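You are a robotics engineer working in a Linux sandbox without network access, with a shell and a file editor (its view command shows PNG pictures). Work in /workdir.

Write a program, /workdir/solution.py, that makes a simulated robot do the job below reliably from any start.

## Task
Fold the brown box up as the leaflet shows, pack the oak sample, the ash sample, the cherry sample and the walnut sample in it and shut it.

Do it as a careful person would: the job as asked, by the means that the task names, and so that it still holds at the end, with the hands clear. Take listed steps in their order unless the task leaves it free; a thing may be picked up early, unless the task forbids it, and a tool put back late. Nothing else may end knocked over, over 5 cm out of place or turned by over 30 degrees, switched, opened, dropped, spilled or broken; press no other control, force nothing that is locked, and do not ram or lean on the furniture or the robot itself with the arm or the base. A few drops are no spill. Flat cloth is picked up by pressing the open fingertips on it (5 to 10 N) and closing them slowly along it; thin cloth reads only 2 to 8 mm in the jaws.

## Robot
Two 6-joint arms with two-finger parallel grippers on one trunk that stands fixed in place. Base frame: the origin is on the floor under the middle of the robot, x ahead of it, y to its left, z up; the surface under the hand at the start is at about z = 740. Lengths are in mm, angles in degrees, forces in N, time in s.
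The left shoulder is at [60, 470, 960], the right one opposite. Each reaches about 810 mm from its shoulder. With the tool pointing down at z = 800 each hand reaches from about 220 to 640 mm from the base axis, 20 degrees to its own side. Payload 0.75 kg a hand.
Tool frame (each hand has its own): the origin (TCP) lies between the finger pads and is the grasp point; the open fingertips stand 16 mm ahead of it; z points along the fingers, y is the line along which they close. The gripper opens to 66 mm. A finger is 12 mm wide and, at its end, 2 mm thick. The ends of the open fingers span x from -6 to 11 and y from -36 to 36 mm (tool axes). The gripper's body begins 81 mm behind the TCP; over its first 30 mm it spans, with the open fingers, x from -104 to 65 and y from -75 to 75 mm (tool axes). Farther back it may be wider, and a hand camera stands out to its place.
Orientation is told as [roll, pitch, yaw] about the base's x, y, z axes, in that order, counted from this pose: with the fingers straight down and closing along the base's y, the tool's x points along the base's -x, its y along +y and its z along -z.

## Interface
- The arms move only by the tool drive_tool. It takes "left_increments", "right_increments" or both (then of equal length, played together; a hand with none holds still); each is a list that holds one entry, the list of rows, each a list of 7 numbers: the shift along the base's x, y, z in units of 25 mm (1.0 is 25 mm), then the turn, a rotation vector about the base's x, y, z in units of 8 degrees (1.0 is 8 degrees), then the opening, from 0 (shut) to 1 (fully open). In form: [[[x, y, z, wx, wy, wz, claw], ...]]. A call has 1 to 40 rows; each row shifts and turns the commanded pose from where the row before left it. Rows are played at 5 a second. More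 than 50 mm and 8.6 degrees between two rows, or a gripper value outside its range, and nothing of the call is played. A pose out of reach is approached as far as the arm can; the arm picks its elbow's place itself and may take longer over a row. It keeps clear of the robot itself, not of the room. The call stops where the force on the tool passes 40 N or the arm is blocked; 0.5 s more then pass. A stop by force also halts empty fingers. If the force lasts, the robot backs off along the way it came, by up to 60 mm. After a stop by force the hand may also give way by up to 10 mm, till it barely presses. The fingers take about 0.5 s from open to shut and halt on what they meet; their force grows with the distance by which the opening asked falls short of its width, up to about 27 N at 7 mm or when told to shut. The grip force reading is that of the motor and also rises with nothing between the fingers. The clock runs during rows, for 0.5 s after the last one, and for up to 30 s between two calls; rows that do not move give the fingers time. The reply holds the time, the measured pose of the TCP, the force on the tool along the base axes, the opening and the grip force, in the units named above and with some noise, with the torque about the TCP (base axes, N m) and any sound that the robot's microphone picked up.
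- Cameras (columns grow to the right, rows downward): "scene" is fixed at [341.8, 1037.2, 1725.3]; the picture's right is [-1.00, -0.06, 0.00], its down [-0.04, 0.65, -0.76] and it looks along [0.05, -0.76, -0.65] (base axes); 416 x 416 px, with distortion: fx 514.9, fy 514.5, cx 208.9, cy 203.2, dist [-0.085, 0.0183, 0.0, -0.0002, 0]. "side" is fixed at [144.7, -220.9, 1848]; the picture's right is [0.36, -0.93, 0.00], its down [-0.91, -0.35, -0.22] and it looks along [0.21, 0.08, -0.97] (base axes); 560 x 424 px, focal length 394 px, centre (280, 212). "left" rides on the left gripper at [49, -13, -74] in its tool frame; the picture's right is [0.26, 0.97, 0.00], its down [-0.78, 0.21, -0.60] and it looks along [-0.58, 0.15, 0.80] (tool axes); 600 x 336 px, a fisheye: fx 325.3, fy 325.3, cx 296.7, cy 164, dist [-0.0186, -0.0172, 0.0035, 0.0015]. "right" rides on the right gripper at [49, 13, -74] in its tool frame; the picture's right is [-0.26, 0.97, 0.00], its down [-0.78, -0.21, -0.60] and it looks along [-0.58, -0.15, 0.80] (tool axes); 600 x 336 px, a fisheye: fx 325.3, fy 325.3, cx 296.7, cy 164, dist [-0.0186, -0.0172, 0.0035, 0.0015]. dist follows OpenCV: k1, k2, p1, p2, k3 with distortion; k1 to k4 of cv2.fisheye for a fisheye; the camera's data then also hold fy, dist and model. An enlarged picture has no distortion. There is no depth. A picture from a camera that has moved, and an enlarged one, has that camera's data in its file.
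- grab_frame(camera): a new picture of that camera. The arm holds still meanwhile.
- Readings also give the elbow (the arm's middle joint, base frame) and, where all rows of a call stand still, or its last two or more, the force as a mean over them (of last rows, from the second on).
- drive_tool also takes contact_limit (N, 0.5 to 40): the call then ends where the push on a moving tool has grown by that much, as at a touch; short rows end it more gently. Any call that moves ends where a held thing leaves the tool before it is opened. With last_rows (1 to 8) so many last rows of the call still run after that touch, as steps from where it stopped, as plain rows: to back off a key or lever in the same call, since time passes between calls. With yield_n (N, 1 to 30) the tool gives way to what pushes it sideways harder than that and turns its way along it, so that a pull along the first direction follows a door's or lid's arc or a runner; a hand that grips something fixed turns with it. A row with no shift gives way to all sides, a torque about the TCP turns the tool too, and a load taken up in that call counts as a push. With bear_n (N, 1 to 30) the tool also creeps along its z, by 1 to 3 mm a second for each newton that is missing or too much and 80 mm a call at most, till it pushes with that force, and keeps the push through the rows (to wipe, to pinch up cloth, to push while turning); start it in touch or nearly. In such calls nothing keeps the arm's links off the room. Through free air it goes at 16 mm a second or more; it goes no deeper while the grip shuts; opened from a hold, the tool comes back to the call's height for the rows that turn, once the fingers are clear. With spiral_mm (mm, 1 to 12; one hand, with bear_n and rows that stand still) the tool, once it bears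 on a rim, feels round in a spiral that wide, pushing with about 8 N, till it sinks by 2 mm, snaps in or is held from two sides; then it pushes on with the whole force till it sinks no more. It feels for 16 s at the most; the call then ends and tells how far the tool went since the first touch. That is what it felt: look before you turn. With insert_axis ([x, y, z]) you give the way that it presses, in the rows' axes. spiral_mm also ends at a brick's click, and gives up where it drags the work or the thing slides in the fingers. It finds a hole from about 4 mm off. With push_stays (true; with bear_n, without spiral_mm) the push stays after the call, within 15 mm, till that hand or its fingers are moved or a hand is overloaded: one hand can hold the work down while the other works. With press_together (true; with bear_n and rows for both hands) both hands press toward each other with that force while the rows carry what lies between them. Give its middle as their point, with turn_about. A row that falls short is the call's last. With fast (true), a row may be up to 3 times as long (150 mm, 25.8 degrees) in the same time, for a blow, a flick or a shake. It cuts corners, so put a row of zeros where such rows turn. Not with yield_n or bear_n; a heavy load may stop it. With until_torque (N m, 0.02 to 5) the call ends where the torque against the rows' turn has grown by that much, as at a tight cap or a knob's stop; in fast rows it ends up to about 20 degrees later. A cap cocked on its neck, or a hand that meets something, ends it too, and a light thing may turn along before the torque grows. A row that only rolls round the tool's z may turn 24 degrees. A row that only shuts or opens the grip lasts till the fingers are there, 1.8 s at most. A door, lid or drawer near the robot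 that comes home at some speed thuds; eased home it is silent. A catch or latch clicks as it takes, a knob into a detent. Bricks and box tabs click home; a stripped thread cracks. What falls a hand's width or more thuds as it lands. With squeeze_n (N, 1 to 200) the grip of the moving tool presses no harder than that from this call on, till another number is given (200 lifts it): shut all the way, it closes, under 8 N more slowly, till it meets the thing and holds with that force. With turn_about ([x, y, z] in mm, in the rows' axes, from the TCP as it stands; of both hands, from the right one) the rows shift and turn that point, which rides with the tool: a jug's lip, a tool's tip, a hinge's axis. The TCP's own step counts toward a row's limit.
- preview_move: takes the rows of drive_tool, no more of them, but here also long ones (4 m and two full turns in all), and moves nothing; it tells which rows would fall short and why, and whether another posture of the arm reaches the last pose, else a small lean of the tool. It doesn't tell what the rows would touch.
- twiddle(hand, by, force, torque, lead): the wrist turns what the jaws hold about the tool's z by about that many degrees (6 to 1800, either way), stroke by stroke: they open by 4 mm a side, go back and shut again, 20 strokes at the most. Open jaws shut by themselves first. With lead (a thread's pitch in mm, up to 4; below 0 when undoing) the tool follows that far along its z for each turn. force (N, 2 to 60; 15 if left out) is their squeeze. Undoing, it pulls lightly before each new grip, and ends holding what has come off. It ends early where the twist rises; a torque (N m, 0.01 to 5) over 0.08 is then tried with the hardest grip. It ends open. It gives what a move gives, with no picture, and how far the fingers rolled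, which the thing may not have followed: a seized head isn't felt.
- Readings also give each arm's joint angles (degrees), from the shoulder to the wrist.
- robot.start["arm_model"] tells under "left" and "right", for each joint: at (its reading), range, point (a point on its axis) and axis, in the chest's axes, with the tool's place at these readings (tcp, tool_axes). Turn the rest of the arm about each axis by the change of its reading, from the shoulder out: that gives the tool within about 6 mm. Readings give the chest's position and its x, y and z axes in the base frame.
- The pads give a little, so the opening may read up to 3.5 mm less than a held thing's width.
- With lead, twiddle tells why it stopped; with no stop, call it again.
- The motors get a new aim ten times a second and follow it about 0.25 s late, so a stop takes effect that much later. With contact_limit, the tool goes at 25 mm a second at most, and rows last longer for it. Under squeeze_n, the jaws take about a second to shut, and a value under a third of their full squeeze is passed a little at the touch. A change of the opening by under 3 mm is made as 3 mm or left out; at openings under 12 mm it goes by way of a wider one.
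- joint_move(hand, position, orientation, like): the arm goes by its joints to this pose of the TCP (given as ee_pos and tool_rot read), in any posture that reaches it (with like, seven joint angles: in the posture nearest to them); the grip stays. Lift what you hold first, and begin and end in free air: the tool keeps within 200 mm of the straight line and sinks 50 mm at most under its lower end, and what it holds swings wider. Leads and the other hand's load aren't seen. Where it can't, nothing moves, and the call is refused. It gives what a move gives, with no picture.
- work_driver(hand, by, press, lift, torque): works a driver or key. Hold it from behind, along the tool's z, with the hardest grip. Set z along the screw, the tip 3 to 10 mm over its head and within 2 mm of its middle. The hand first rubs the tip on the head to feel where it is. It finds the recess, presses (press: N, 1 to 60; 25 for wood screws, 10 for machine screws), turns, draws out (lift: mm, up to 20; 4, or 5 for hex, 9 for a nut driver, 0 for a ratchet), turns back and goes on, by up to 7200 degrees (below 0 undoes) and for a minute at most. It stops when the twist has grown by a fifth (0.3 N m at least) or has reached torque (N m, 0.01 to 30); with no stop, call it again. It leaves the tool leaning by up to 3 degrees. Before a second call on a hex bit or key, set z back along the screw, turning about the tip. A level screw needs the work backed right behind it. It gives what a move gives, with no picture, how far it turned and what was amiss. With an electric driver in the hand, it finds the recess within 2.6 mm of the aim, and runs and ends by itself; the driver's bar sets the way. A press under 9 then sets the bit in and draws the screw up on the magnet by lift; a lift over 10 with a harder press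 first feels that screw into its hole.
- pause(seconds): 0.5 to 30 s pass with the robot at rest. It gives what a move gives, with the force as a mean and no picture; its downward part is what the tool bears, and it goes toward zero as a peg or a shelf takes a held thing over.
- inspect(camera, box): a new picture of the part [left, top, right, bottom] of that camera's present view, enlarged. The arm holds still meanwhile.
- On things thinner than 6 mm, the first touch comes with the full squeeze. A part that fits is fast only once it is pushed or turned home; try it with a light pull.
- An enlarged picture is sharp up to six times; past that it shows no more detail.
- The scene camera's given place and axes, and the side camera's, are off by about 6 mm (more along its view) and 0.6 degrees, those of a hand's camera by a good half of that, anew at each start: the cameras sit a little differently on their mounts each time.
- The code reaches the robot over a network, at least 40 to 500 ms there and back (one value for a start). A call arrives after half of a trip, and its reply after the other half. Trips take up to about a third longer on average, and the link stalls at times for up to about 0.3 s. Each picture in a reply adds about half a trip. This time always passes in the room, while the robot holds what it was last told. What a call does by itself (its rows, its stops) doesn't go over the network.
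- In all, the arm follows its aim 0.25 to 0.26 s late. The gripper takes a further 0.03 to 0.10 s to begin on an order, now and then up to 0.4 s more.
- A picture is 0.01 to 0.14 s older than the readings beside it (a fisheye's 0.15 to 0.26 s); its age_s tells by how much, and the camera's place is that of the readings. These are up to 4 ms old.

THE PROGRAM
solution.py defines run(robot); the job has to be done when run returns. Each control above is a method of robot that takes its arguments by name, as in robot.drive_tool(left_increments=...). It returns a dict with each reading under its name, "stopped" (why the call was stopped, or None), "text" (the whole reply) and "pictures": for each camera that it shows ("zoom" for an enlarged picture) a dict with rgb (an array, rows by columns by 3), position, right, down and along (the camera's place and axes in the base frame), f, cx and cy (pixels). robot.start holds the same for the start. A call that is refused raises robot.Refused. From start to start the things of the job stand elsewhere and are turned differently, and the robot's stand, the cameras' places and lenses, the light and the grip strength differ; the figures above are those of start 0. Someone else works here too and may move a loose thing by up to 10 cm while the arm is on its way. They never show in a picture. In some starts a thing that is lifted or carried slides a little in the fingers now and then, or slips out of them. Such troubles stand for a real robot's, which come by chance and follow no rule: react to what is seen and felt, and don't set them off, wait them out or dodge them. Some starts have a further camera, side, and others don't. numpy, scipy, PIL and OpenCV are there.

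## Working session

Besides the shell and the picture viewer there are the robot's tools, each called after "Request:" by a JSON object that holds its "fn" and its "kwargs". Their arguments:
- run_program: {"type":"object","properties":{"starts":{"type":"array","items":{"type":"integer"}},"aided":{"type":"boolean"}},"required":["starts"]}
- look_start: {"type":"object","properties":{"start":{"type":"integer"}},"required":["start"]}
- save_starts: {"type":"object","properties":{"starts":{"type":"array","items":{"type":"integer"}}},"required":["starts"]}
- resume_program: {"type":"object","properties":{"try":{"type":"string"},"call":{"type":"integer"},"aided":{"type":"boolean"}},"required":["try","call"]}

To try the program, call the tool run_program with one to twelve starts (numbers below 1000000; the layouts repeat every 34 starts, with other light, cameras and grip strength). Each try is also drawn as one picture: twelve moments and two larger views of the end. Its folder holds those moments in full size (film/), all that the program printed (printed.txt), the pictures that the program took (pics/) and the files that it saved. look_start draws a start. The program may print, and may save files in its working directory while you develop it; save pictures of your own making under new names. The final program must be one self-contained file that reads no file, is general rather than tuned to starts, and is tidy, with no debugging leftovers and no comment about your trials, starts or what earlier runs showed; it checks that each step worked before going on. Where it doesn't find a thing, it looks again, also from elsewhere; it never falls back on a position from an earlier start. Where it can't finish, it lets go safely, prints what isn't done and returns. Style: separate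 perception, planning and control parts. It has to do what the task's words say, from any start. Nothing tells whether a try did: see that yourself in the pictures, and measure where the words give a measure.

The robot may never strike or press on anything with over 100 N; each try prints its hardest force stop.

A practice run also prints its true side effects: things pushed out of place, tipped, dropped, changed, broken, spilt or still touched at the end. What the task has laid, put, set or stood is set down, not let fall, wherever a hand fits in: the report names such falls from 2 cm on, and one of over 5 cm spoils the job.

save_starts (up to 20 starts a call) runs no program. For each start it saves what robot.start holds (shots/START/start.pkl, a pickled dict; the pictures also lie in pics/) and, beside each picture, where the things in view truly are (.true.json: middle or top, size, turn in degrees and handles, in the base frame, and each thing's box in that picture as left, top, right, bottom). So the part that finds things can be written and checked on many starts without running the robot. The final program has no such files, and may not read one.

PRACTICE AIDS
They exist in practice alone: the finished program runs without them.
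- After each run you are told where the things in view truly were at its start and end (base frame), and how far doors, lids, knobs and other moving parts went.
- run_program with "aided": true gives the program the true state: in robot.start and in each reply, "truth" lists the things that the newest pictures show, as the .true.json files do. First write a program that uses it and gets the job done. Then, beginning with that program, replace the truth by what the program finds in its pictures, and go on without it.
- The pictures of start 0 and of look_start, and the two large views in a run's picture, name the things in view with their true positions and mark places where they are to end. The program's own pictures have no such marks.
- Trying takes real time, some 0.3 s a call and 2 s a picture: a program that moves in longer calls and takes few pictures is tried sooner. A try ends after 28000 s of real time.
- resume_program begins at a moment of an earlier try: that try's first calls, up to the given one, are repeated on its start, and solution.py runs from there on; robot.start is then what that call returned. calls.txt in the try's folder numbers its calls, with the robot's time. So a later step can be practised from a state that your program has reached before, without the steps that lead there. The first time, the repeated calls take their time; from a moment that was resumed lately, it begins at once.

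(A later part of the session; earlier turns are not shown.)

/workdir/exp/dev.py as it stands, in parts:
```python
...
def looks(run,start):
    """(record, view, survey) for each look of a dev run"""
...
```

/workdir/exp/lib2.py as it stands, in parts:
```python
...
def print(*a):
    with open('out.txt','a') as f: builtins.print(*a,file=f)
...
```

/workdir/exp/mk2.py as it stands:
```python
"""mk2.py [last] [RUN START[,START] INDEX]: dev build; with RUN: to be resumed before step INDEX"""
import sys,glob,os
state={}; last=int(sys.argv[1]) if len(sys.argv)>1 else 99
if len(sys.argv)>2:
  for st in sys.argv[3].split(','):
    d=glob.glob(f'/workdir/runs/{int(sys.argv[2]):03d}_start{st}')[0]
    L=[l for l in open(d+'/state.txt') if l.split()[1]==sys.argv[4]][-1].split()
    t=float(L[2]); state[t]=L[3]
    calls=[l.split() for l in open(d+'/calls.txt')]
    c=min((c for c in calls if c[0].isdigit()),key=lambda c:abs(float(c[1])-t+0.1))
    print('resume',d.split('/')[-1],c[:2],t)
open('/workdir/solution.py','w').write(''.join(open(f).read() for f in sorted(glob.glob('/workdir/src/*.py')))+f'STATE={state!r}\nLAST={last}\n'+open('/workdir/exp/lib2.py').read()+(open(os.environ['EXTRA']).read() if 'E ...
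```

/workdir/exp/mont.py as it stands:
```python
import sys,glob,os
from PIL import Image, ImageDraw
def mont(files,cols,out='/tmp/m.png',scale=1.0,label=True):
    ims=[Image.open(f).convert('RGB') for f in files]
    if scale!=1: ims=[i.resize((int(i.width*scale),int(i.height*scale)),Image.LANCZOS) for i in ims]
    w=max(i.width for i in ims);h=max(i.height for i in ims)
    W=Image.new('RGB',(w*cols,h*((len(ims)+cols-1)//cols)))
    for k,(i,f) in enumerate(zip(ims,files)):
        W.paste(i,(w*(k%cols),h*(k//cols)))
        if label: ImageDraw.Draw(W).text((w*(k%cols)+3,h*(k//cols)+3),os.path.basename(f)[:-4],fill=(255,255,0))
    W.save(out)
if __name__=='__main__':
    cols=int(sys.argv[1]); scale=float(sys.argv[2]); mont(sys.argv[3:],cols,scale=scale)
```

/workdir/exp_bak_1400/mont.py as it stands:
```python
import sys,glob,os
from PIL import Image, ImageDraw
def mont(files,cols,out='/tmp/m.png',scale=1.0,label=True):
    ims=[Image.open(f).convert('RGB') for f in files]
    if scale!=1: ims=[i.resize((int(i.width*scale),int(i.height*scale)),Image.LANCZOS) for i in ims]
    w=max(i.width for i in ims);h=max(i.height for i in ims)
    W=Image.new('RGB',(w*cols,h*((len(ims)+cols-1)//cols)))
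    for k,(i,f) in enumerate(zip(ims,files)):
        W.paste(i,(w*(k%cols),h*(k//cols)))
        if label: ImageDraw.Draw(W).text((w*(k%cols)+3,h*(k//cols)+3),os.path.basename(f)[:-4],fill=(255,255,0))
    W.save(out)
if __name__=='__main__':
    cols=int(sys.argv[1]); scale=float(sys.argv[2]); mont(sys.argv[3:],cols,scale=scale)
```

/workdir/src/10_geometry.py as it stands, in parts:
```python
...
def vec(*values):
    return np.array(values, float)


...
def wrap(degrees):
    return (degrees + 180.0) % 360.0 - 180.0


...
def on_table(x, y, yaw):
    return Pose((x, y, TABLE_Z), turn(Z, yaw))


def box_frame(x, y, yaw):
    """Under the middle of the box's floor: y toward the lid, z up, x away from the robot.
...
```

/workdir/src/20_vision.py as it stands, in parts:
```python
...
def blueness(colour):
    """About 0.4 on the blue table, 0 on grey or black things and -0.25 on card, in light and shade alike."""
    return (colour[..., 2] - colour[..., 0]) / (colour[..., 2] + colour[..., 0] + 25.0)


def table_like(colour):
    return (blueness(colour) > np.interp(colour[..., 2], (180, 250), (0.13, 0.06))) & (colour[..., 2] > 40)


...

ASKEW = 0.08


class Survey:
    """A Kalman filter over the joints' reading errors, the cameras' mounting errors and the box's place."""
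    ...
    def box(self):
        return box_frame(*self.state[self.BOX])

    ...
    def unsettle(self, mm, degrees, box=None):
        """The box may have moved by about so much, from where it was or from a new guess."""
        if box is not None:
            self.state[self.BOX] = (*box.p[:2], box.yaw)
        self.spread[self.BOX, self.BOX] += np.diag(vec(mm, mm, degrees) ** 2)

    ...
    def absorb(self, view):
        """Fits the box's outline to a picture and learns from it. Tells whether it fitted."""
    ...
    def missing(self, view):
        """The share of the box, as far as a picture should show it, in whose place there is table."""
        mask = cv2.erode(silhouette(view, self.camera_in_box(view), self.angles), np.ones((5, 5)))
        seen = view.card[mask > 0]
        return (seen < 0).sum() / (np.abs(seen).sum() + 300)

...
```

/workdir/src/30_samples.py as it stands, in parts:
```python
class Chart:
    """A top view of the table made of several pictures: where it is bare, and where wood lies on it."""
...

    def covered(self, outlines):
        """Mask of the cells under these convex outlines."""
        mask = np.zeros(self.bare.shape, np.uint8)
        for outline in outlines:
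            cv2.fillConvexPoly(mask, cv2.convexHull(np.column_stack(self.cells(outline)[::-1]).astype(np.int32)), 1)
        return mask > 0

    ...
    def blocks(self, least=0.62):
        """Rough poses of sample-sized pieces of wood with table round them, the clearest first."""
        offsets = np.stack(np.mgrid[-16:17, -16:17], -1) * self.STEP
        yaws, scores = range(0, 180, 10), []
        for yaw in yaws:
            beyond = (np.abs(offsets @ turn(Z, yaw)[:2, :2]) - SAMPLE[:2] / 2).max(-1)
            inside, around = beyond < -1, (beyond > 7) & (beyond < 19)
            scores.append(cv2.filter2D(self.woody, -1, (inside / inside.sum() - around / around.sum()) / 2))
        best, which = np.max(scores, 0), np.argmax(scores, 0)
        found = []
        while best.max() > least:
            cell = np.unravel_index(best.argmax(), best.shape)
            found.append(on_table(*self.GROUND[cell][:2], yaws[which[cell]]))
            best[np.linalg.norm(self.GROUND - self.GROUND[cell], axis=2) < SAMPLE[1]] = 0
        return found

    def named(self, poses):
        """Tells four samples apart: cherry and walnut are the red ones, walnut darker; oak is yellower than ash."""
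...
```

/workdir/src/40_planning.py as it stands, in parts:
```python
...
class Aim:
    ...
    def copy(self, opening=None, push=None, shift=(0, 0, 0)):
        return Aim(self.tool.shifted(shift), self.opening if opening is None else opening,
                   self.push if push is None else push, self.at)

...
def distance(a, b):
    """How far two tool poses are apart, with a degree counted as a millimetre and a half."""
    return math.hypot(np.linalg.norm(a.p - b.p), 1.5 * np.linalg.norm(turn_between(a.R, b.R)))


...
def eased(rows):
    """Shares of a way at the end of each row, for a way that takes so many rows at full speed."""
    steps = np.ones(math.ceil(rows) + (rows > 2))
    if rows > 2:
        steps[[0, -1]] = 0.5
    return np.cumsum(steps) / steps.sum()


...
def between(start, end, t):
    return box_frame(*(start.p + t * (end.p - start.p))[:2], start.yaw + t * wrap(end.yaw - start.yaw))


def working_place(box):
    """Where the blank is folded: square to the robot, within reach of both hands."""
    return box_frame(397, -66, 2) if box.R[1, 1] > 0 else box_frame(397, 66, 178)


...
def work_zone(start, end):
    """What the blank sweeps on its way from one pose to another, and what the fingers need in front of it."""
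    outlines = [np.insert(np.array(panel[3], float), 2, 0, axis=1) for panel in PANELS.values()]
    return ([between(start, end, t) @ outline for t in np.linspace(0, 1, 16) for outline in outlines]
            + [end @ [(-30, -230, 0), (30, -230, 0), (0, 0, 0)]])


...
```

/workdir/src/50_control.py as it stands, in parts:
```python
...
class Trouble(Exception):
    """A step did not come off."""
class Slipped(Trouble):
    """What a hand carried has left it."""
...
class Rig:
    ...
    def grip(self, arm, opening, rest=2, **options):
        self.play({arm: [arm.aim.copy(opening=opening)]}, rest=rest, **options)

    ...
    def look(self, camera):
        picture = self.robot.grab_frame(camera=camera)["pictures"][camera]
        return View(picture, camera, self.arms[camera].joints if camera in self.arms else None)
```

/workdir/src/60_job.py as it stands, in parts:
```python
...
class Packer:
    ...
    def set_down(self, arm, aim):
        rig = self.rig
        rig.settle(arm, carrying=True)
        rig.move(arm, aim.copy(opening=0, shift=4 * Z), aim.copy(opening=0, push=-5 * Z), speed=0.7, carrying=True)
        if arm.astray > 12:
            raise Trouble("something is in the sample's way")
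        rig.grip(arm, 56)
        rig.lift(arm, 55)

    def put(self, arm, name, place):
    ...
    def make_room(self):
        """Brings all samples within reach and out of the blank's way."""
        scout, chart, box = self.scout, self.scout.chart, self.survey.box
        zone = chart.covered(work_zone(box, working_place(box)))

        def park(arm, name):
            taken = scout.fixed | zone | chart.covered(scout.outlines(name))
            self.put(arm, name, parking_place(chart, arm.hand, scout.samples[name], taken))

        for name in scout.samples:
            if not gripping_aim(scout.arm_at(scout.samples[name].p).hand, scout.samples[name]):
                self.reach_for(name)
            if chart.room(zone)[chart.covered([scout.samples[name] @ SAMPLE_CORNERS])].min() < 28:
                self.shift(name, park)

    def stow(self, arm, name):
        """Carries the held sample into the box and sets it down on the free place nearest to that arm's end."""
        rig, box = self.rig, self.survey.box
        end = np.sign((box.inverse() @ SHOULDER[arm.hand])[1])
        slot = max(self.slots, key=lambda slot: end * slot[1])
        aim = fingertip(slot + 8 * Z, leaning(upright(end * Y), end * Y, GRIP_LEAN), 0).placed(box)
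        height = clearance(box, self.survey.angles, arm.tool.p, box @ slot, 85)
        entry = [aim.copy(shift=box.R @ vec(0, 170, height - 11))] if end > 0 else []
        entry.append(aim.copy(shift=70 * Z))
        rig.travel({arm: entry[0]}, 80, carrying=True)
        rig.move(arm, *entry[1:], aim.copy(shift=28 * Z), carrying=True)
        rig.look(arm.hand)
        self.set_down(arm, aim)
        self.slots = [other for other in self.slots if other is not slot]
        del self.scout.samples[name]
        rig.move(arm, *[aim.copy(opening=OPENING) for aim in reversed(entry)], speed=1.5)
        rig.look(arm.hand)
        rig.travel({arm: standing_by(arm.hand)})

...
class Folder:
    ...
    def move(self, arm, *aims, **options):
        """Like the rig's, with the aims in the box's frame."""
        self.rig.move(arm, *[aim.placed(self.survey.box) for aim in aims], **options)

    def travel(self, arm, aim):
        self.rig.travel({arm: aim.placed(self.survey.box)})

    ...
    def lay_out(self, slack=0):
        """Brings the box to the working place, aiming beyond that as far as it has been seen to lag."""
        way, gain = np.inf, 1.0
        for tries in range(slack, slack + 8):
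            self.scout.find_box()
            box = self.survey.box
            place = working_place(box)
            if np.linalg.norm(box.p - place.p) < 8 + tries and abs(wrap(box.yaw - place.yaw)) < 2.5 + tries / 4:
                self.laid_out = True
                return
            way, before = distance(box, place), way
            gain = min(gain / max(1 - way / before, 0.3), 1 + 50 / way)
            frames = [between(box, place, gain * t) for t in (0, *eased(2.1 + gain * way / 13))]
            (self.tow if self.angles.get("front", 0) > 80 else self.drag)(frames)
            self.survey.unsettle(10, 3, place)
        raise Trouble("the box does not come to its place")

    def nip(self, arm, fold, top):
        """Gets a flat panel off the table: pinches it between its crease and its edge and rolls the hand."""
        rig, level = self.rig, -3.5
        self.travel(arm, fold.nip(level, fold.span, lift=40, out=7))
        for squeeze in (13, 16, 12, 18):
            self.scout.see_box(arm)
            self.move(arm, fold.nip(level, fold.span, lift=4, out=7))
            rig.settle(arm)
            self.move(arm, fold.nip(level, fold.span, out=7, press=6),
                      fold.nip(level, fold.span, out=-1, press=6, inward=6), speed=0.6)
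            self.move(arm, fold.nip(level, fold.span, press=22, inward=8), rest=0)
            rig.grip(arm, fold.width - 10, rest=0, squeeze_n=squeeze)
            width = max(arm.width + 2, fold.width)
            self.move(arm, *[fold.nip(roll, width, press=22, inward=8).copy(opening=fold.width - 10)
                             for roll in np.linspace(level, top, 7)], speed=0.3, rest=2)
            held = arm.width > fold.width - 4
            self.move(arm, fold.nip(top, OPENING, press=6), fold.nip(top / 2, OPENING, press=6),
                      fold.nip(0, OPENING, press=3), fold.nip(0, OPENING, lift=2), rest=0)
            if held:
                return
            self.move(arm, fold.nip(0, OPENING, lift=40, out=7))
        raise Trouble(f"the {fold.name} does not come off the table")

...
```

```bash
cd /workdir && cat exp/edge.py && cat exp/dry2.py && python3 exp/edge.py 59
```

```text
import sys,glob,pickle,zlib,base64,numpy as np,cv2
ims=[]
for run in sys.argv[1:]:
  for d in sorted(glob.glob(f'/workdir/runs/{int(run):03d}_*'),key=lambda d:int(d.split('start')[1])%34):
    l=open(d+'/state.txt').readline().split()
    s=pickle.loads(zlib.decompress(base64.b64decode(l[3]))); b=s['bare']; st=int(d.split('start')[1])
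    b=cv2.morphologyEx(np.uint8(b),cv2.MORPH_OPEN,np.ones((3,3)))>0
    near=[100+4*np.argmax(b[:,int((y+760)/4)]) for y in (-500,-400,400,500)]
    far=[100+4*(len(b)-np.argmax(b[::-1,int((y+760)/4)])) for y in (-450,450)]
    print(st,st%34,near,far,np.round(s['survey']['state'][36:]))
    im=np.dstack([b*120,b*160,b*255]).astype(np.uint8)[::-1,::-1].copy(); cv2.putText(im,f'{st%34}',(5,20),0,0.7,(255,255,255),2)
    for x in (260,): cv2.line(im,(0,len(b)-(x-100)//4),(380,len(b)-(x-100)//4),(255,0,0),1)
    ims.append(im)
while len(ims)%4: ims.append(ims[0]*0)
cv2.imwrite('/tmp/m.png',np.vstack([np.hstack(ims[i:i+4]) for i in range(0,len(ims),4)])[...,::-1])
"""kinematic dry run of the whole job: dry2.py layouts steps"""
import sys,signal
exec(open('/workdir/exp/dev.py').read())
from scipy.spatial import cKDTree
signal.alarm(550)
src=open('/workdir/exp/dry.py').read(); exec(src[src.index('def _box'):src.index('M={}')])
M={}
def _m(k,v): M[k]=min(M.get(k,1e9),float(v))
LIM=dict(pitch=18,range=5,elbow=16,body=8,hull=15,leaf=-10,gap=35); LIM['-step']=-14
def _tag():
    f=sys._getframe(2); names=[]
    while f:
        n=f.f_code.co_name
        if n not in ('move','travel','play','<listcomp>','shift','look_at') and 'self' in f.f_locals: names.append(n)
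        f=f.f_back
    return '<'.join(names[:2])
def _play(self,ways,rest=1,**o):
    if not ways: return
    count=max(len(a) for a in ways.values())+rest; tag=_tag(); self.clicks=2
    for i in range(count):
        for arm,aims in ways.items():
            before=arm.order.copy(); arm.rows([aims[min(i,len(aims)-1)]]); arm.joints=arm.goal
            arm.width=44.5 if tag=='grip<take' and arm.opening==0 else max(arm.opening,55*(o.get('squeeze_n')==10 or 'nip' in tag))
            h=arm.hand[0]
            for q in (arm.goal,arm.order):
                _m(h+'pitch',q[4]); _m(h+'range',np.minimum(q-JOINT_RANGE[:,0],JOINT_RANGE[:,1]-q).min()); _m(h+'elbow',q[2]-11.3)
                P=arm_chain(arm.hand,q)[0]@BODY; low=P[P[:,2]<890]
                if len(low): _m(h+'body',low[:,0].min()-177)
                if q is arm.goal:
                    _m(h+'hull',P[:,2].min()-TABLE_Z); P=P[np.abs(P[:,1])<300]
                    if len(P): _m(h+'leaf',590-(P[:,0]-0.45*(P[:,2]-740)).max())
            _m(h+'-step',-np.abs(arm.order-before).max())
        if (i%3==0 or i==count-1) and np.linalg.norm(np.subtract(*[a.tool.p for a in self.arms.values()]))<400:
            A,B=(np.vstack(cloud(a.hand,a.goal,a.width)) for a in self.arms.values())
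            _m('gap',cKDTree(A).query(B,distance_upper_bound=150)[0].min())
    CLOCK[0]+=count*.2+.9
    bad={k:round(v) for k,v in M.items() if v<LIM[k if k=='gap' else k[1:]]}
    if bad: print('   ',tag,bad)
    M.clear()
Rig.play=_play; Rig.settle=lambda *a,**k:None; Arm.anchor=lambda *s:None
class Fake:
    Refused=KeyError
    def pause(s,**k): return s.start
def rng(a): return [i for p in a.split(',') for i in range(int(p.split('-')[0]),int(p.split('-')[-1])+1)]
_absorb=Survey.absorb
def _see_sample(self,name):
    guess=self.samples[name]; arm=self.arm_at(guess.p)
    self.rig.travel({arm:sample_view(arm.hand,guess)}); return arm
Scout.see_sample=_see_sample
Survey.missing=lambda s,v:0; Survey.crease_angle=Survey.ear_angle=lambda s,*a:100
Survey.fitting=lambda s,v,sh:[sh[0]] if sh is FRONT_SHAPES else [dict(back=35,lid=0) if 'BENT' not in os.environ or job.scout.samples else dict(back=52,lid=54)] if s.angles.get('lid',0)<1 else [sh[-1]]
for s in rng(sys.argv[1]):
    r=Fake(); r.start=pickle.load(open(f'/workdir/shots/{s}/start.pkl','rb')); CLOCK=[0]
    job=Job(r); rig=job.rig; J={h:a.joints for h,a in rig.arms.items()}; V={n:View(p,n,J.get(n)) for n,p in r.start['pictures'].items()}
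    Rig.look=lambda self,c: V[c]
    n=[0]
    def _a(self,v,*a):
        n[0]+=1; return _absorb(self,v) if n[0]<=4 else True
    Survey.absorb=_a
    steps=job.steps(); scout=job.scout; print('layout',s)
    try:
        for i in rng(sys.argv[2]):
            before=dict(scout.samples); steps[i][1]()
            if len(sys.argv)>3 and i in rng(sys.argv[3]): print('  recover after',i); rig.let_go(); rig.survey.state[36:]+=(-60,50,10); job.recover(); scout.overview()
            if i==0: scout.fixed&=(np.abs(Chart.GROUND[...,1])>640)|(Chart.GROUND[...,0]<230)|((Chart.GROUND[...,0]>600)&(np.abs(Chart.GROUND[...,1])<260))
            if i==1: print('   moved',[(n,before[n].p[:2].round(),p.p[:2].round()) for n,p in scout.samples.items() if p is not before[n]])
    except Trouble as e: print('   TROUBLE',i,e)
    print('   time',round(CLOCK[0]))
3071 11 [np.int64(100), np.int64(100), np.int64(300), np.int64(308)] [np.int64(900), np.int64(900)] [498. -58.  18.]
26433 15 [np.int64(192), np.int64(188), np.int64(124), np.int64(132)] [np.int64(900), np.int64(900)] [394. -97.  34.]
357 17 [np.int64(204), np.int64(212), np.int64(204), np.int64(204)] [np.int64(900), np.int64(900)] [345. -18. 167.]
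732 18 [np.int64(196), np.int64(196), np.int64(200), np.int64(196)] [np.int64(900), np.int64(900)] [ 423.   45. -176.]
102053 19 [np.int64(188), np.int64(188), np.int64(184), np.int64(180)] [np.int64(900), np.int64(900)] [304.  -4.   7.]
4440 20 [np.int64(196), np.int64(192), np.int64(192), np.int64(192)] [np.int64(900), np.int64(900)] [353. -13.  13.]
306021 21 [np.int64(196), np.int64(100), np.int64(128), np.int64(100)] [np.int64(900), np.int64(900)] [351.  43.  38.]
10565 25 [np.int64(192), np.int64(196), np.int64(200), np.int64(196)] [np.int64(900), np.int64(900)] [415. -16.  17.]
6827 27 [np.int64(176), np.int64(180), np.int64(172), np.int64(584)] [np.int64(900), np.int64(900)] [ 357. -128.    2.]
1731 31 [np.int64(188), np.int64(172), np.int64(184), np.int64(140)] [np.int64(900), np.int64(900)] [ 346. -120.  -35.]
1154 32 [np.int64(152), np.int64(152), np.int64(160), np.int64(152)] [np.int64(900), np.int64(900)] [ 440.   13. -170.]
2447 33 [np.int64(188), np.int64(188), np.int64(180), np.int64(180)] [np.int64(900), np.int64(900)] [ 363. -118.    6.]
```

```bash
cd /workdir && cat > exp/stowpics.py <<'E'
exec(open('/workdir/exp/dev.py').read())
out=[]
for st in sys.argv[2:]:
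    L=[(l,v,s) for l,v,s in looks(sys.argv[1],st) if 'stow' in l['tag']]
    print(st,[(l['tag'],l['name'],l['png'][-14:]) for l,v,s in L][:2],len(L))
    out+=[L[i][0]['png'] for i in (0,1,6,7)]
os.system('python3 exp/mont.py 4 0.75 '+' '.join(out))
E
timeout 300 python3 exp/stowpics.py 59 357 732 2447 6827
```

```text
357 [('stow<pack', 'left', 's/402_left.png'), ('stow<pack', 'left', 's/407_left.png')] 8
732 [('stow<pack', 'left', 's/346_left.png'), ('stow<pack', 'left', 's/353_left.png')] 8
2447 [('stow<pack', 'left', 's/546_left.png'), ('stow<pack', 'left', 's/552_left.png')] 8
6827 [('stow<pack', 'left', 's/413_left.png'), ('stow<pack', 'left', 's/420_left.png')] 8
```

View /tmp/m.png

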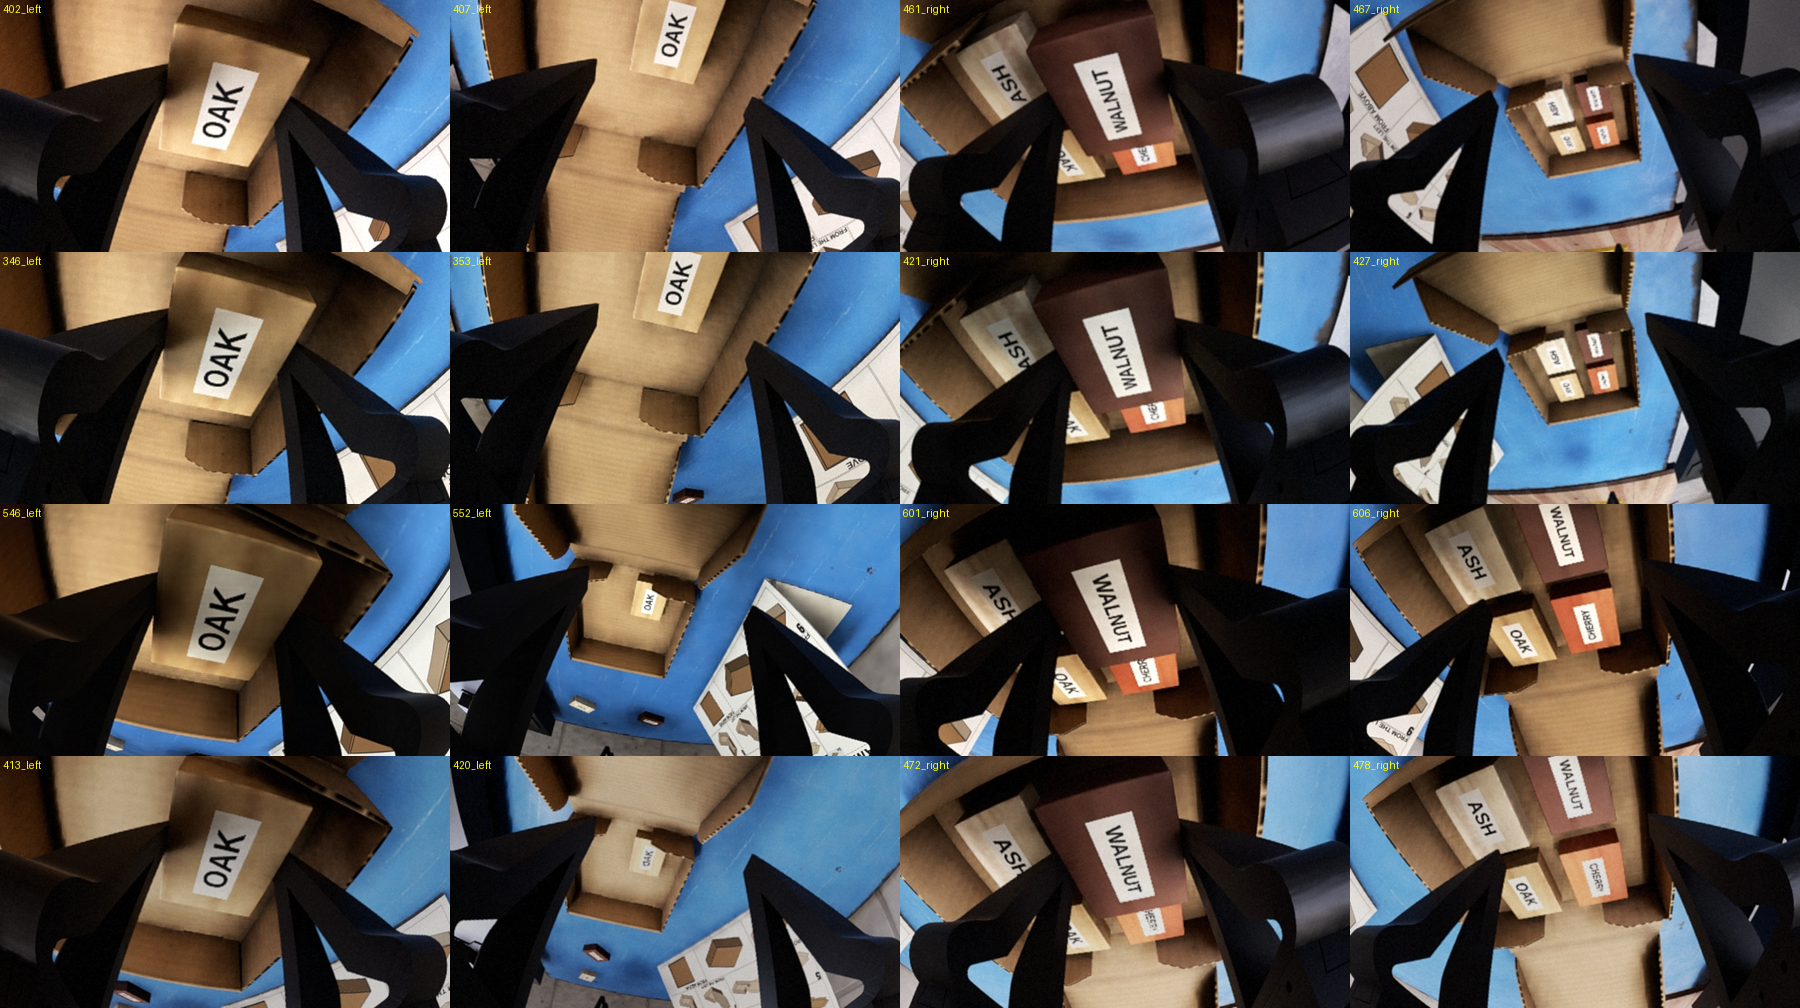

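```bash
cd /workdir && python3 - <<'E'
import re
def sub(f,a,b,n=1):
    s=open(f).read(); assert s.count(a)>=1,(f,a); 
    if n==1: assert s.count(a)==1,(f,a,s.count(a))
    open(f,'w').write(s.replace(a,b))
V,S,P,C,J=[f'src/{n}.py' for n in ('20_vision','30_samples','40_planning','50_control','60_job')]
sub(V,"""    return (blueness(colour) > np.interp(colour[..., 2], (180, 250), (0.13, 0.06))) & (colour[..., 2] > 40)
""","""    blue = colour[..., 2]
    return (blueness(colour) > np.interp(blue, (40, 100, 170, 250), (0.33, 0.24, 0.14, 0.06))) & (blue > 40)
""")
sub(V,"""ASKEW = 0.08

""","""# With a larger share of table in the box's place, the box is not where it is thought to be.
ASKEW = 0.08

""")
sub(S,"""    def covered(self, outlines):""","""    def near_edge(self):
        \"\"\"The x at which the table begins.\"\"\"
        shares = self.bare[:, np.abs(self.GROUND[0, :, 1]) < 500].mean(1)
        return self.GROUND[np.argmax(shares > 0.25), 0, 0]

    def covered(self, outlines):""")
sub(P,'''def working_place(box):
    """Where the blank is folded: square to the robot, within reach of both hands."""
    return box_frame(397, -66, 2) if box.R[1, 1] > 0 else box_frame(397, 66, 178)
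''','''def working_place(chart, box):
    """Where the blank is folded: on the table, square to the robot and within reach of both hands."""
    x = np.clip(chart.near_edge() + 115, 397, 415)
    return box_frame(x, -66, 2) if box.R[1, 1] > 0 else box_frame(x, 66, 178)
''')
sub(J,"work_zone(box, working_place(box))","work_zone(box, working_place(chart, box))")
sub(J,'''        way, gain = np.inf, 1.0
''','''        last, gain = None, 1.0
''')
sub(J,"            place = working_place(box)\n","            place = working_place(self.scout.chart, box)\n")
sub(J,'''            way, before = distance(box, place), way
            gain = min(gain / max(1 - way / before, 0.3), 1 + 50 / way)
            frames = [between(box, place, gain * t) for t in (0, *eased(2.1 + gain * way / 13))]
''','''            way = vec(*(place.p - box.p)[:2], 3 * wrap(place.yaw - box.yaw))
            if last is not None:
                gain = np.clip(gain / max(1 - way @ last / (last @ last), 0.3), 1, 1 + 50 / np.linalg.norm(way))
            last = way
            frames = [between(box, place, gain * t) for t in (0, *eased(2.1 + gain * distance(box, place) / 13))]
''')
sub(J,'''            self.move(arm, fold.nip(level, fold.span, press=22, inward=8), rest=0)
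            rig.grip(arm, fold.width - 10, rest=0, squeeze_n=squeeze)
            width = max(arm.width + 2, fold.width)
            self.move(arm, *[fold.nip(roll, width, press=22, inward=8).copy(opening=fold.width - 10)
''','''            press = np.clip(41 - np.linalg.norm(arm.force), 14, 22)
            self.move(arm, fold.nip(level, fold.span, press=press, inward=8), rest=0)
            rig.grip(arm, fold.width - 10, rest=0, squeeze_n=squeeze)
            width = max(arm.width + 2, fold.width)
            self.move(arm, *[fold.nip(roll, width, press=press, inward=8).copy(opening=fold.width - 10)
''')
sub(J,'''            raise Trouble("something is in the sample's way")
''','''            raise Trouble("something is in the sample's way")
        if not arm.loaded:
            raise Slipped("a sample slipped from the fingers")
''')
E
cat > /tmp/e.py <<'E'
exec(open('/workdir/exp/dev.py').read())
import zlib,base64
for run in (58,59):
  for d in sorted(glob.glob(f'/workdir/runs/{int(run):03d}_*'),key=lambda d:int(d.split('start')[1])%34):
    l=open(d+'/state.txt').readline().split()
    s=pickle.loads(zlib.decompress(base64.b64decode(l[3]))); c=Chart([],Survey()); c.bare=s['bare']
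    print(int(d.split('start')[1])%34,c.near_edge(),end=' | ')
E
timeout 200 python3 /tmp/e.py; echo; grep -n "nip<" runs/059_start3071/out.txt | tail -22 | cut -c1-130
```

```text
14 180.0 | 15 176.0 | 19 184.0 | 21 192.0 | 22 192.0 | 23 196.0 | 24 192.0 | 25 196.0 | 26 100.0 | 28 100.0 | 29 100.0 | 30 248.0 | 11 112.0 | 15 180.0 | 17 208.0 | 18 196.0 | 19 184.0 | 20 192.0 | 21 100.0 | 25 196.0 | 27 176.0 | 31 120.0 | 32 152.0 | 33 184.0 | 
330:685 nip<fold_up L[72 246 4] e[-0 1 1] F[5 2 27] w48 rlw=35 lbe=-17 rbe=-14 ls=90 rs=89 iw=93 B(-7,3,1)  
331:688 nip<fold_up L[72 246 6] e[-0 1 1] F[-4 3 2] w66 rlw=13 lbe=-17 rbe=-14 ls=90 rs=89 iw=93 B(-7,3,1)  
346:715 nip<fold_up L[-83 249 36] e[-4 4 -7] F[0 2 1] w51 lbe=-17 rbe=-14 rlw=103 ls=90 rs=89 iw=93 B(-4,4,0)  
349:717 nip<fold_up L[-79 243 10] e[0 -2 3] F[0 -0 2] w51 lbe=-17 rbe=-14 rlw=103 ls=90 rs=89 iw=93 B(-4,4,0)  
351:720 nip<fold_up L[-75 243 4] e[-4 -2 1] F[-15 6 17] w49 lbe=-17 rbe=-14 rlw=103 ls=90 rs=89 iw=93 B(-4,4,0)  
353:724 nip<fold_up L[-101 244 3] e[0 -0 0] F[0 -1 1] w51 llw=1 lbe=-17 rbe=-14 rlw=103 ls=90 rs=89 iw=93 B(-5,2,0)  
369:760 nip<fold_up L[-79 245 43] e[0 0 -0] F[1 0 0] w53 llw=1 lbe=-17 rbe=-14 rlw=103 ls=90 rs=89 iw=93 B(-7,3,1)  
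372:762 nip<fold_up L[-79 245 7] e[0 0 -0] F[-1 0 2] w53 llw=1 lbe=-17 rbe=-14 rlw=103 ls=90 rs=89 iw=93 B(-7,3,1)  
373:764 nip<fold_up L[-68 247 4] e[3 2 1] F[-7 2 7] w53 lbe=-17 rbe=-14 rlw=103 ls=90 rs=89 iw=93 B(-6,3,-0)  
374:766 nip<fold_up L[-67 247 4] e[5 2 1] F[-5 2 30] w53 lbe=-17 rbe=-14 rlw=103 ls=90 rs=89 iw=93 B(-6,3,-0)  
375:772 nip<fold_up L[-67 247 4] e[5 2 1] F[-5 1 28] w52 lbe=-17 rbe=-14 rlw=103 ls=90 rs=89 iw=93 B(-6,3,-0)  
376:775 nip<fold_up L[-65 247 4] e[7 2 1] F[-6 2 26] w52 llw=9 lbe=-17 rbe=-14 rlw=103 ls=90 rs=89 iw=93 B(-6,3,-0)  
377:778 nip<fold_up L[-65 247 4] e[7 2 1] F[-6 4 28] w50 llw=35 lbe=-17 rbe=-14 rlw=103 ls=90 rs=89 iw=93 B(-6,3,-0)  
378:781 nip<fold_up L[-72 243 7] e[0 -2 2] F[2 -3 -3] w66 llw=13 lbe=-17 rbe=-14 rlw=103 ls=90 rs=89 iw=93 B(-6,3,-0)  
393:809 nip<fold_up L[-0 312 41] e[-0 1 -2] F[-1 -0 2] w51 lbe=-17 rbe=-14 llw=102 rlw=103 ls=90 rs=89 iw=93 B(-6,2,1)  
396:812 nip<fold_up L[1 313 8] e[1 1 1] F[-1 0 2] w51 lbe=-17 rbe=-14 llw=102 rlw=103 ls=90 rs=89 iw=93 B(-5,2,1)  
397:814 nip<fold_up L[1 305 4] e[1 1 1] F[-4 13 12] w52 lbe=-17 rbe=-14 llw=102 rlw=103 ls=90 rs=89 iw=93 B(-5,2,1)  
398:816 nip<fold_up L[1 305 4] e[1 1 1] F[-1 8 31] w52 lbe=-17 rbe=-14 llw=102 rlw=103 ls=90 rs=89 iw=93 B(-5,2,1)  
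399:822 nip<fold_up L[1 306 4] e[1 1 1] F[0 7 30] w51 lbe=-17 rbe=-14 llw=102 rlw=103 ls=90 rs=89 iw=93 B(-5,2,1)  
400:826 nip<fold_up L[1 304 4] e[1 -0 1] F[-3 12 29] w50 lf=8 lbe=-17 rbe=-14 llw=102 rlw=103 ls=90 rs=89 iw=93 B(-5,2,1)  
401:828 nip<fold_up L[2 304 4] e[2 -1 1] F[-3 11 29] w48 lf=34 lbe=-17 rbe=-14 llw=102 rlw=103 ls=90 rs=89 iw=93 B(-5,2,1)  
402:831 nip<fold_up L[2 303 6] e[2 -1 1] F[4 -3 -3] w66 lf=12 lbe=-17 rbe=-14 llw=102 rlw=103 ls=90 rs=89 iw=93 B(-5,2,1)  
```

```bash
cd /workdir && cat > exp/ed.py <<'E'
def sub(f,a,b,n=1):
    s=open(f).read(); assert s.count(a)>=1,(f,a)
    if n==1: assert s.count(a)==1,(f,a,s.count(a))
    open(f,'w').write(s.replace(a,b))
G,V,S,P,C,J=[f'/workdir/src/{n}.py' for n in ('10_geometry','20_vision','30_samples','40_planning','50_control','60_job')]
E
python3 - <<'E'
exec(open('exp/ed.py').read())
sub(S,"""    def near_edge(self):
        \"\"\"The x at which the table begins.\"\"\"
        shares = self.bare[:, np.abs(self.GROUND[0, :, 1]) < 500].mean(1)
        return self.GROUND[np.argmax(shares > 0.25), 0, 0]

""","")
sub(P,'''def working_place(chart, box):
    """Where the blank is folded: on the table, square to the robot and within reach of both hands."""
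    x = np.clip(chart.near_edge() + 115, 397, 415)
    return box_frame(x, -66, 2) if box.R[1, 1] > 0 else box_frame(x, 66, 178)
''','''def working_place(box):
    """Where the blank is folded: square to the robot, within reach of both hands."""
    return box_frame(397, -66, 2) if box.R[1, 1] > 0 else box_frame(397, 66, 178)
''')
sub(J,"work_zone(box, working_place(chart, box))","work_zone(box, working_place(box))")
sub(J,"working_place(self.scout.chart, box)","working_place(box)")
sub(J,'''        rig.travel({arm: entry[0]}, 80, carrying=True)
''','''        rig.travel({arm: entry[0]}, 80, carrying=True)
        rig.look(arm.hand)
''')
E
cat > exp/reabs.py <<'E'
"""re-run missing/absorb/crease on stored looks with the present vision code"""
exec(open('/workdir/exp/dev.py').read())
for st in sys.argv[2:]:
    L=looks(sys.argv[1],st); n=ok=0; worst=0; errs=[]
    for l,v,s in L:
        if l['tag'].startswith(('see_box','find_box')) and v.joints is not None:
            m=s.missing(v); worst=max(worst,m) if l['tag'].startswith('see_box') else worst
            s.unsettle(*((3,1) if l['tag'].startswith('see_box') else (10,3))); n+=1; ok+=s.absorb(v)
    ex=[(l,v,s) for l,v,s in L if 'explore' in l['tag'] or 'overview' in l['tag']]
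    s=ex[-1][2]; c=Chart([v for l,v,_ in ex],s); b=c.blocks()
    T=[t for l,_,_ in ex for t in l['truth'] or [] if t['name'].endswith('sample')]
    print(st,'absorbed',ok,n,'worst missing %.3f'%worst,'blocks',len(b),[(k,min((round(np.linalg.norm(p.p[:2]-t['centre'][:2])),t['name'][:3]) for t in T)) for k,p in c.named(b[:4]).items()],flush=True)
E
nproc; for g in "357 732 1154" "1731 2447 3071" "4440 6827 10565" "26433 102053 306021"; do timeout 500 python3 exp/reabs.py 59 $g & done; wait
```

```text
2
357 absorbed 27 27 worst missing 0.061 blocks 4 [('oak', (6, 'oak')), ('ash', (11, 'ash')), ('cherry', (14, 'che')), ('walnut', (9, 'wal'))]
26433 absorbed 25 25 worst missing 0.044 blocks 4 [('oak', (7, 'oak')), ('ash', (13, 'ash')), ('cherry', (6, 'che')), ('walnut', (11, 'wal'))]
4440 absorbed 35 35 worst missing 0.033 blocks 4 [('oak', (2, 'oak')), ('ash', (2, 'ash')), ('cherry', (2, 'che')), ('walnut', (4, 'wal'))]
732 absorbed 23 23 worst missing 0.072 blocks 4 [('oak', (3, 'oak')), ('ash', (4, 'ash')), ('cherry', (6, 'che')), ('walnut', (3, 'wal'))]
102053 absorbed 29 29 worst missing 0.056 blocks 4 [('oak', (2, 'oak')), ('ash', (4, 'ash')), ('cherry', (1, 'che')), ('walnut', (2, 'wal'))]
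6827 absorbed 25 25 worst missing 0.034 blocks 4 [('oak', (8, 'oak')), ('ash', (4, 'ash')), ('cherry', (9, 'che')), ('walnut', (5, 'wal'))]
1154 absorbed 27 27 worst missing 0.070 blocks 5 [('oak', (1, 'oak')), ('ash', (2, 'ash')), ('cherry', (2, 'che')), ('walnut', (1, 'wal'))]
10565 absorbed 26 26 worst missing 0.049 blocks 4 [('oak', (4, 'oak')), ('ash', (3, 'ash')), ('cherry', (4, 'che')), ('walnut', (1, 'wal'))]
306021 absorbed 28 28 worst missing 0.033 blocks 4 [('oak', (7, 'oak')), ('ash', (14, 'ash')), ('cherry', (11, 'che')), ('walnut', (10, 'wal'))]
Traceback (most recent call last):
  File "/workdir/exp/reabs.py", line 12, in <module>
    print(st,'absorbed',ok,n,'worst missing %.3f'%worst,'blocks',len(b),[(k,min((round(np.linalg.norm(p.p[:2]-t['centre'][:2])),t['name'][:3]) for t in T)) for k,p in c.named(b[:4]).items()],flush=True)
                                                                                                                                                                       ~~~~~~~^^^^^^^
  File "/workdir/src/30_samples.py", line 68, in named
    walnut, cherry = sorted(poses[2:], key=lambda pose: tint(pose)[0])
    ^^^^^^^^^^^^^^
ValueError: not enough values to unpack (expected 2, got 1)
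```

```bash
cd /workdir && cat > exp/blk.py <<'E'
"""block scores at explore: blk.py RUN [noside]"""
exec(open('/workdir/exp/dev.py').read())
src=open('/workdir/src/30_samples.py').read().replace("found.append(on_table(*self.GROUND[cell][:2], yaws[which[cell]]))","found.append(on_table(*self.GROUND[cell][:2], yaws[which[cell]])); found[-1].score=best.max()"); exec(src)
for d in sorted(glob.glob(f'/workdir/runs/{int(sys.argv[1]):03d}_*')):
    st=d.split('start')[1]
    ex=[]
    for l,v,s in looks(sys.argv[1],st):
        if 'explore' not in l['tag']: break
        ex.append((l,v,s))
    s=ex[-1][2]; out=f'{st}:'
    T=[t for l,_,_ in ex for t in l['truth'] or [] if t['name'].endswith('sample')]
    for drop in ('','side'):
        c=Chart([v for l,v,_ in ex if v.name!=drop],s); b=c.blocks(0.45)
        nm=c.named(b[:4]) if len(b)>3 else {}
        out+=' '+' '.join('%.2f'%p.score for p in b[:6])+(' names '+str(sum(k[:3]==min((np.linalg.norm(p.p[:2]-t['centre'][:2]),t['name'][:3]) for t in T)[1] for k,p in nm.items())) if T else '')+' |'
    print(out,flush=True)
E
timeout 550 python3 exp/blk.py 58 > /tmp/a.txt & timeout 550 python3 exp/blk.py 59 > /tmp/b.txt; wait; cat /tmp/a.txt /tmp/b.txt
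```

```text
1075: 0.99 0.98 0.98 0.90 0.54 0.52 names 4 | 0.98 0.98 0.97 0.87 0.54 0.52 names 4 |
11348: 0.98 0.98 0.98 0.98 0.52 0.48 names 4 | 0.98 0.98 0.98 0.97 0.53 0.47 names 4 |
116: 0.99 0.98 0.98 0.98 0.52 0.50 names 4 | 0.98 0.97 0.97 0.97 0.53 0.51 names 4 |
170029: 0.99 0.98 0.98 0.98 0.60 0.50 names 4 | 0.98 0.98 0.98 0.97 0.60 0.49 names 4 |
1722: 0.99 0.99 0.98 0.98 0.51 0.50 names 4 | 0.98 0.98 0.97 0.96 0.50 0.48 names 4 |
2641: 0.98 0.97 0.97 0.93 0.59 0.56 names 4 | 0.97 0.96 0.95 0.91 0.58 0.55 names 4 |
34028: 0.98 0.98 0.97 0.97 0.54 0.50 names 4 | 0.98 0.97 0.97 0.96 0.54 0.52 names 2 |
3424: 0.99 0.98 0.98 0.98 0.52 0.48 names 4 | 0.98 0.98 0.98 0.97 0.51 0.46 names 4 |
355: 0.99 0.98 0.97 0.97 0.54 0.52 names 4 | 0.99 0.98 0.97 0.96 0.55 0.53 names 4 |
680030: 0.98 0.98 0.98 0.97 0.53 0.47 names 4 | 0.97 0.97 0.97 0.96 0.56 0.48 names 4 |
6859: 0.99 0.96 0.95 0.95 0.53 0.52 names 4 | 0.98 0.96 0.93 0.92 0.56 0.55 names 4 |
699: 0.99 0.98 0.98 0.95 0.52 0.45 names 4 | 0.98 0.98 0.97 0.96 0.51 0.49 names 4 |
102053: 0.99 0.99 0.98 0.97 0.53 0.49 names 4 | 0.98 0.98 0.97 0.97 0.53 0.47 names 4 |
10565: 0.99 0.97 0.95 0.94 0.53 0.52 names 4 | 0.98 0.96 0.95 0.92 0.59 0.55 names 4 |
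1154: 0.98 0.98 0.98 0.95 0.65 0.57 names 4 | 0.98 0.97 0.97 0.94 0.65 0.57 names 4 |
1731: 0.99 0.99 0.98 0.94 0.50 names 4 | 0.98 0.98 0.98 0.82 0.49 names 4 |
2447: 0.98 0.98 0.96 0.92 0.52 0.48 names 4 | 0.98 0.96 0.96 0.86 0.52 0.45 names 4 |
26433: 0.99 0.97 0.96 0.96 0.52 0.46 names 4 | 0.98 0.96 0.95 0.94 0.51 names 4 |
306021: 0.98 0.97 0.97 0.96 0.53 0.52 names 4 | 0.98 0.96 0.96 0.94 0.52 0.52 names 4 |
3071: 0.98 0.98 0.97 0.97 0.52 names 4 | 0.98 0.97 0.97 0.96 0.52 0.47 names 4 |
357: 0.99 0.98 0.97 0.87 0.54 0.52 names 4 | 0.98 0.97 0.97 0.82 0.52 0.51 names 4 |
4440: 0.98 0.97 0.96 0.90 0.58 0.54 names 4 | 0.97 0.96 0.95 0.82 0.57 0.54 names 4 |
6827: 0.99 0.98 0.97 0.92 0.53 0.45 names 4 | 0.98 0.98 0.96 0.89 0.53 names 4 |
732: 0.98 0.98 0.97 0.97 0.61 0.54 names 4 | 0.98 0.97 0.96 0.94 0.61 0.54 names 4 |
```

```bash
cd /workdir && python3 exp/mk2.py && python3 -c "
import random; random.seed(65)
print([34*random.randrange(300,29000)+r for r in (11,20,31,0,1,2,3,4,5,6,7,8)])" && python3 -m py_compile solution.py && rm -rf src_bak_run65 && cp -r src src_bak_run65
```

```text
[472271, 331996, 330749, 583100, 951287, 255240, 504597, 520952, 599255, 503852, 624349, 387778]
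```

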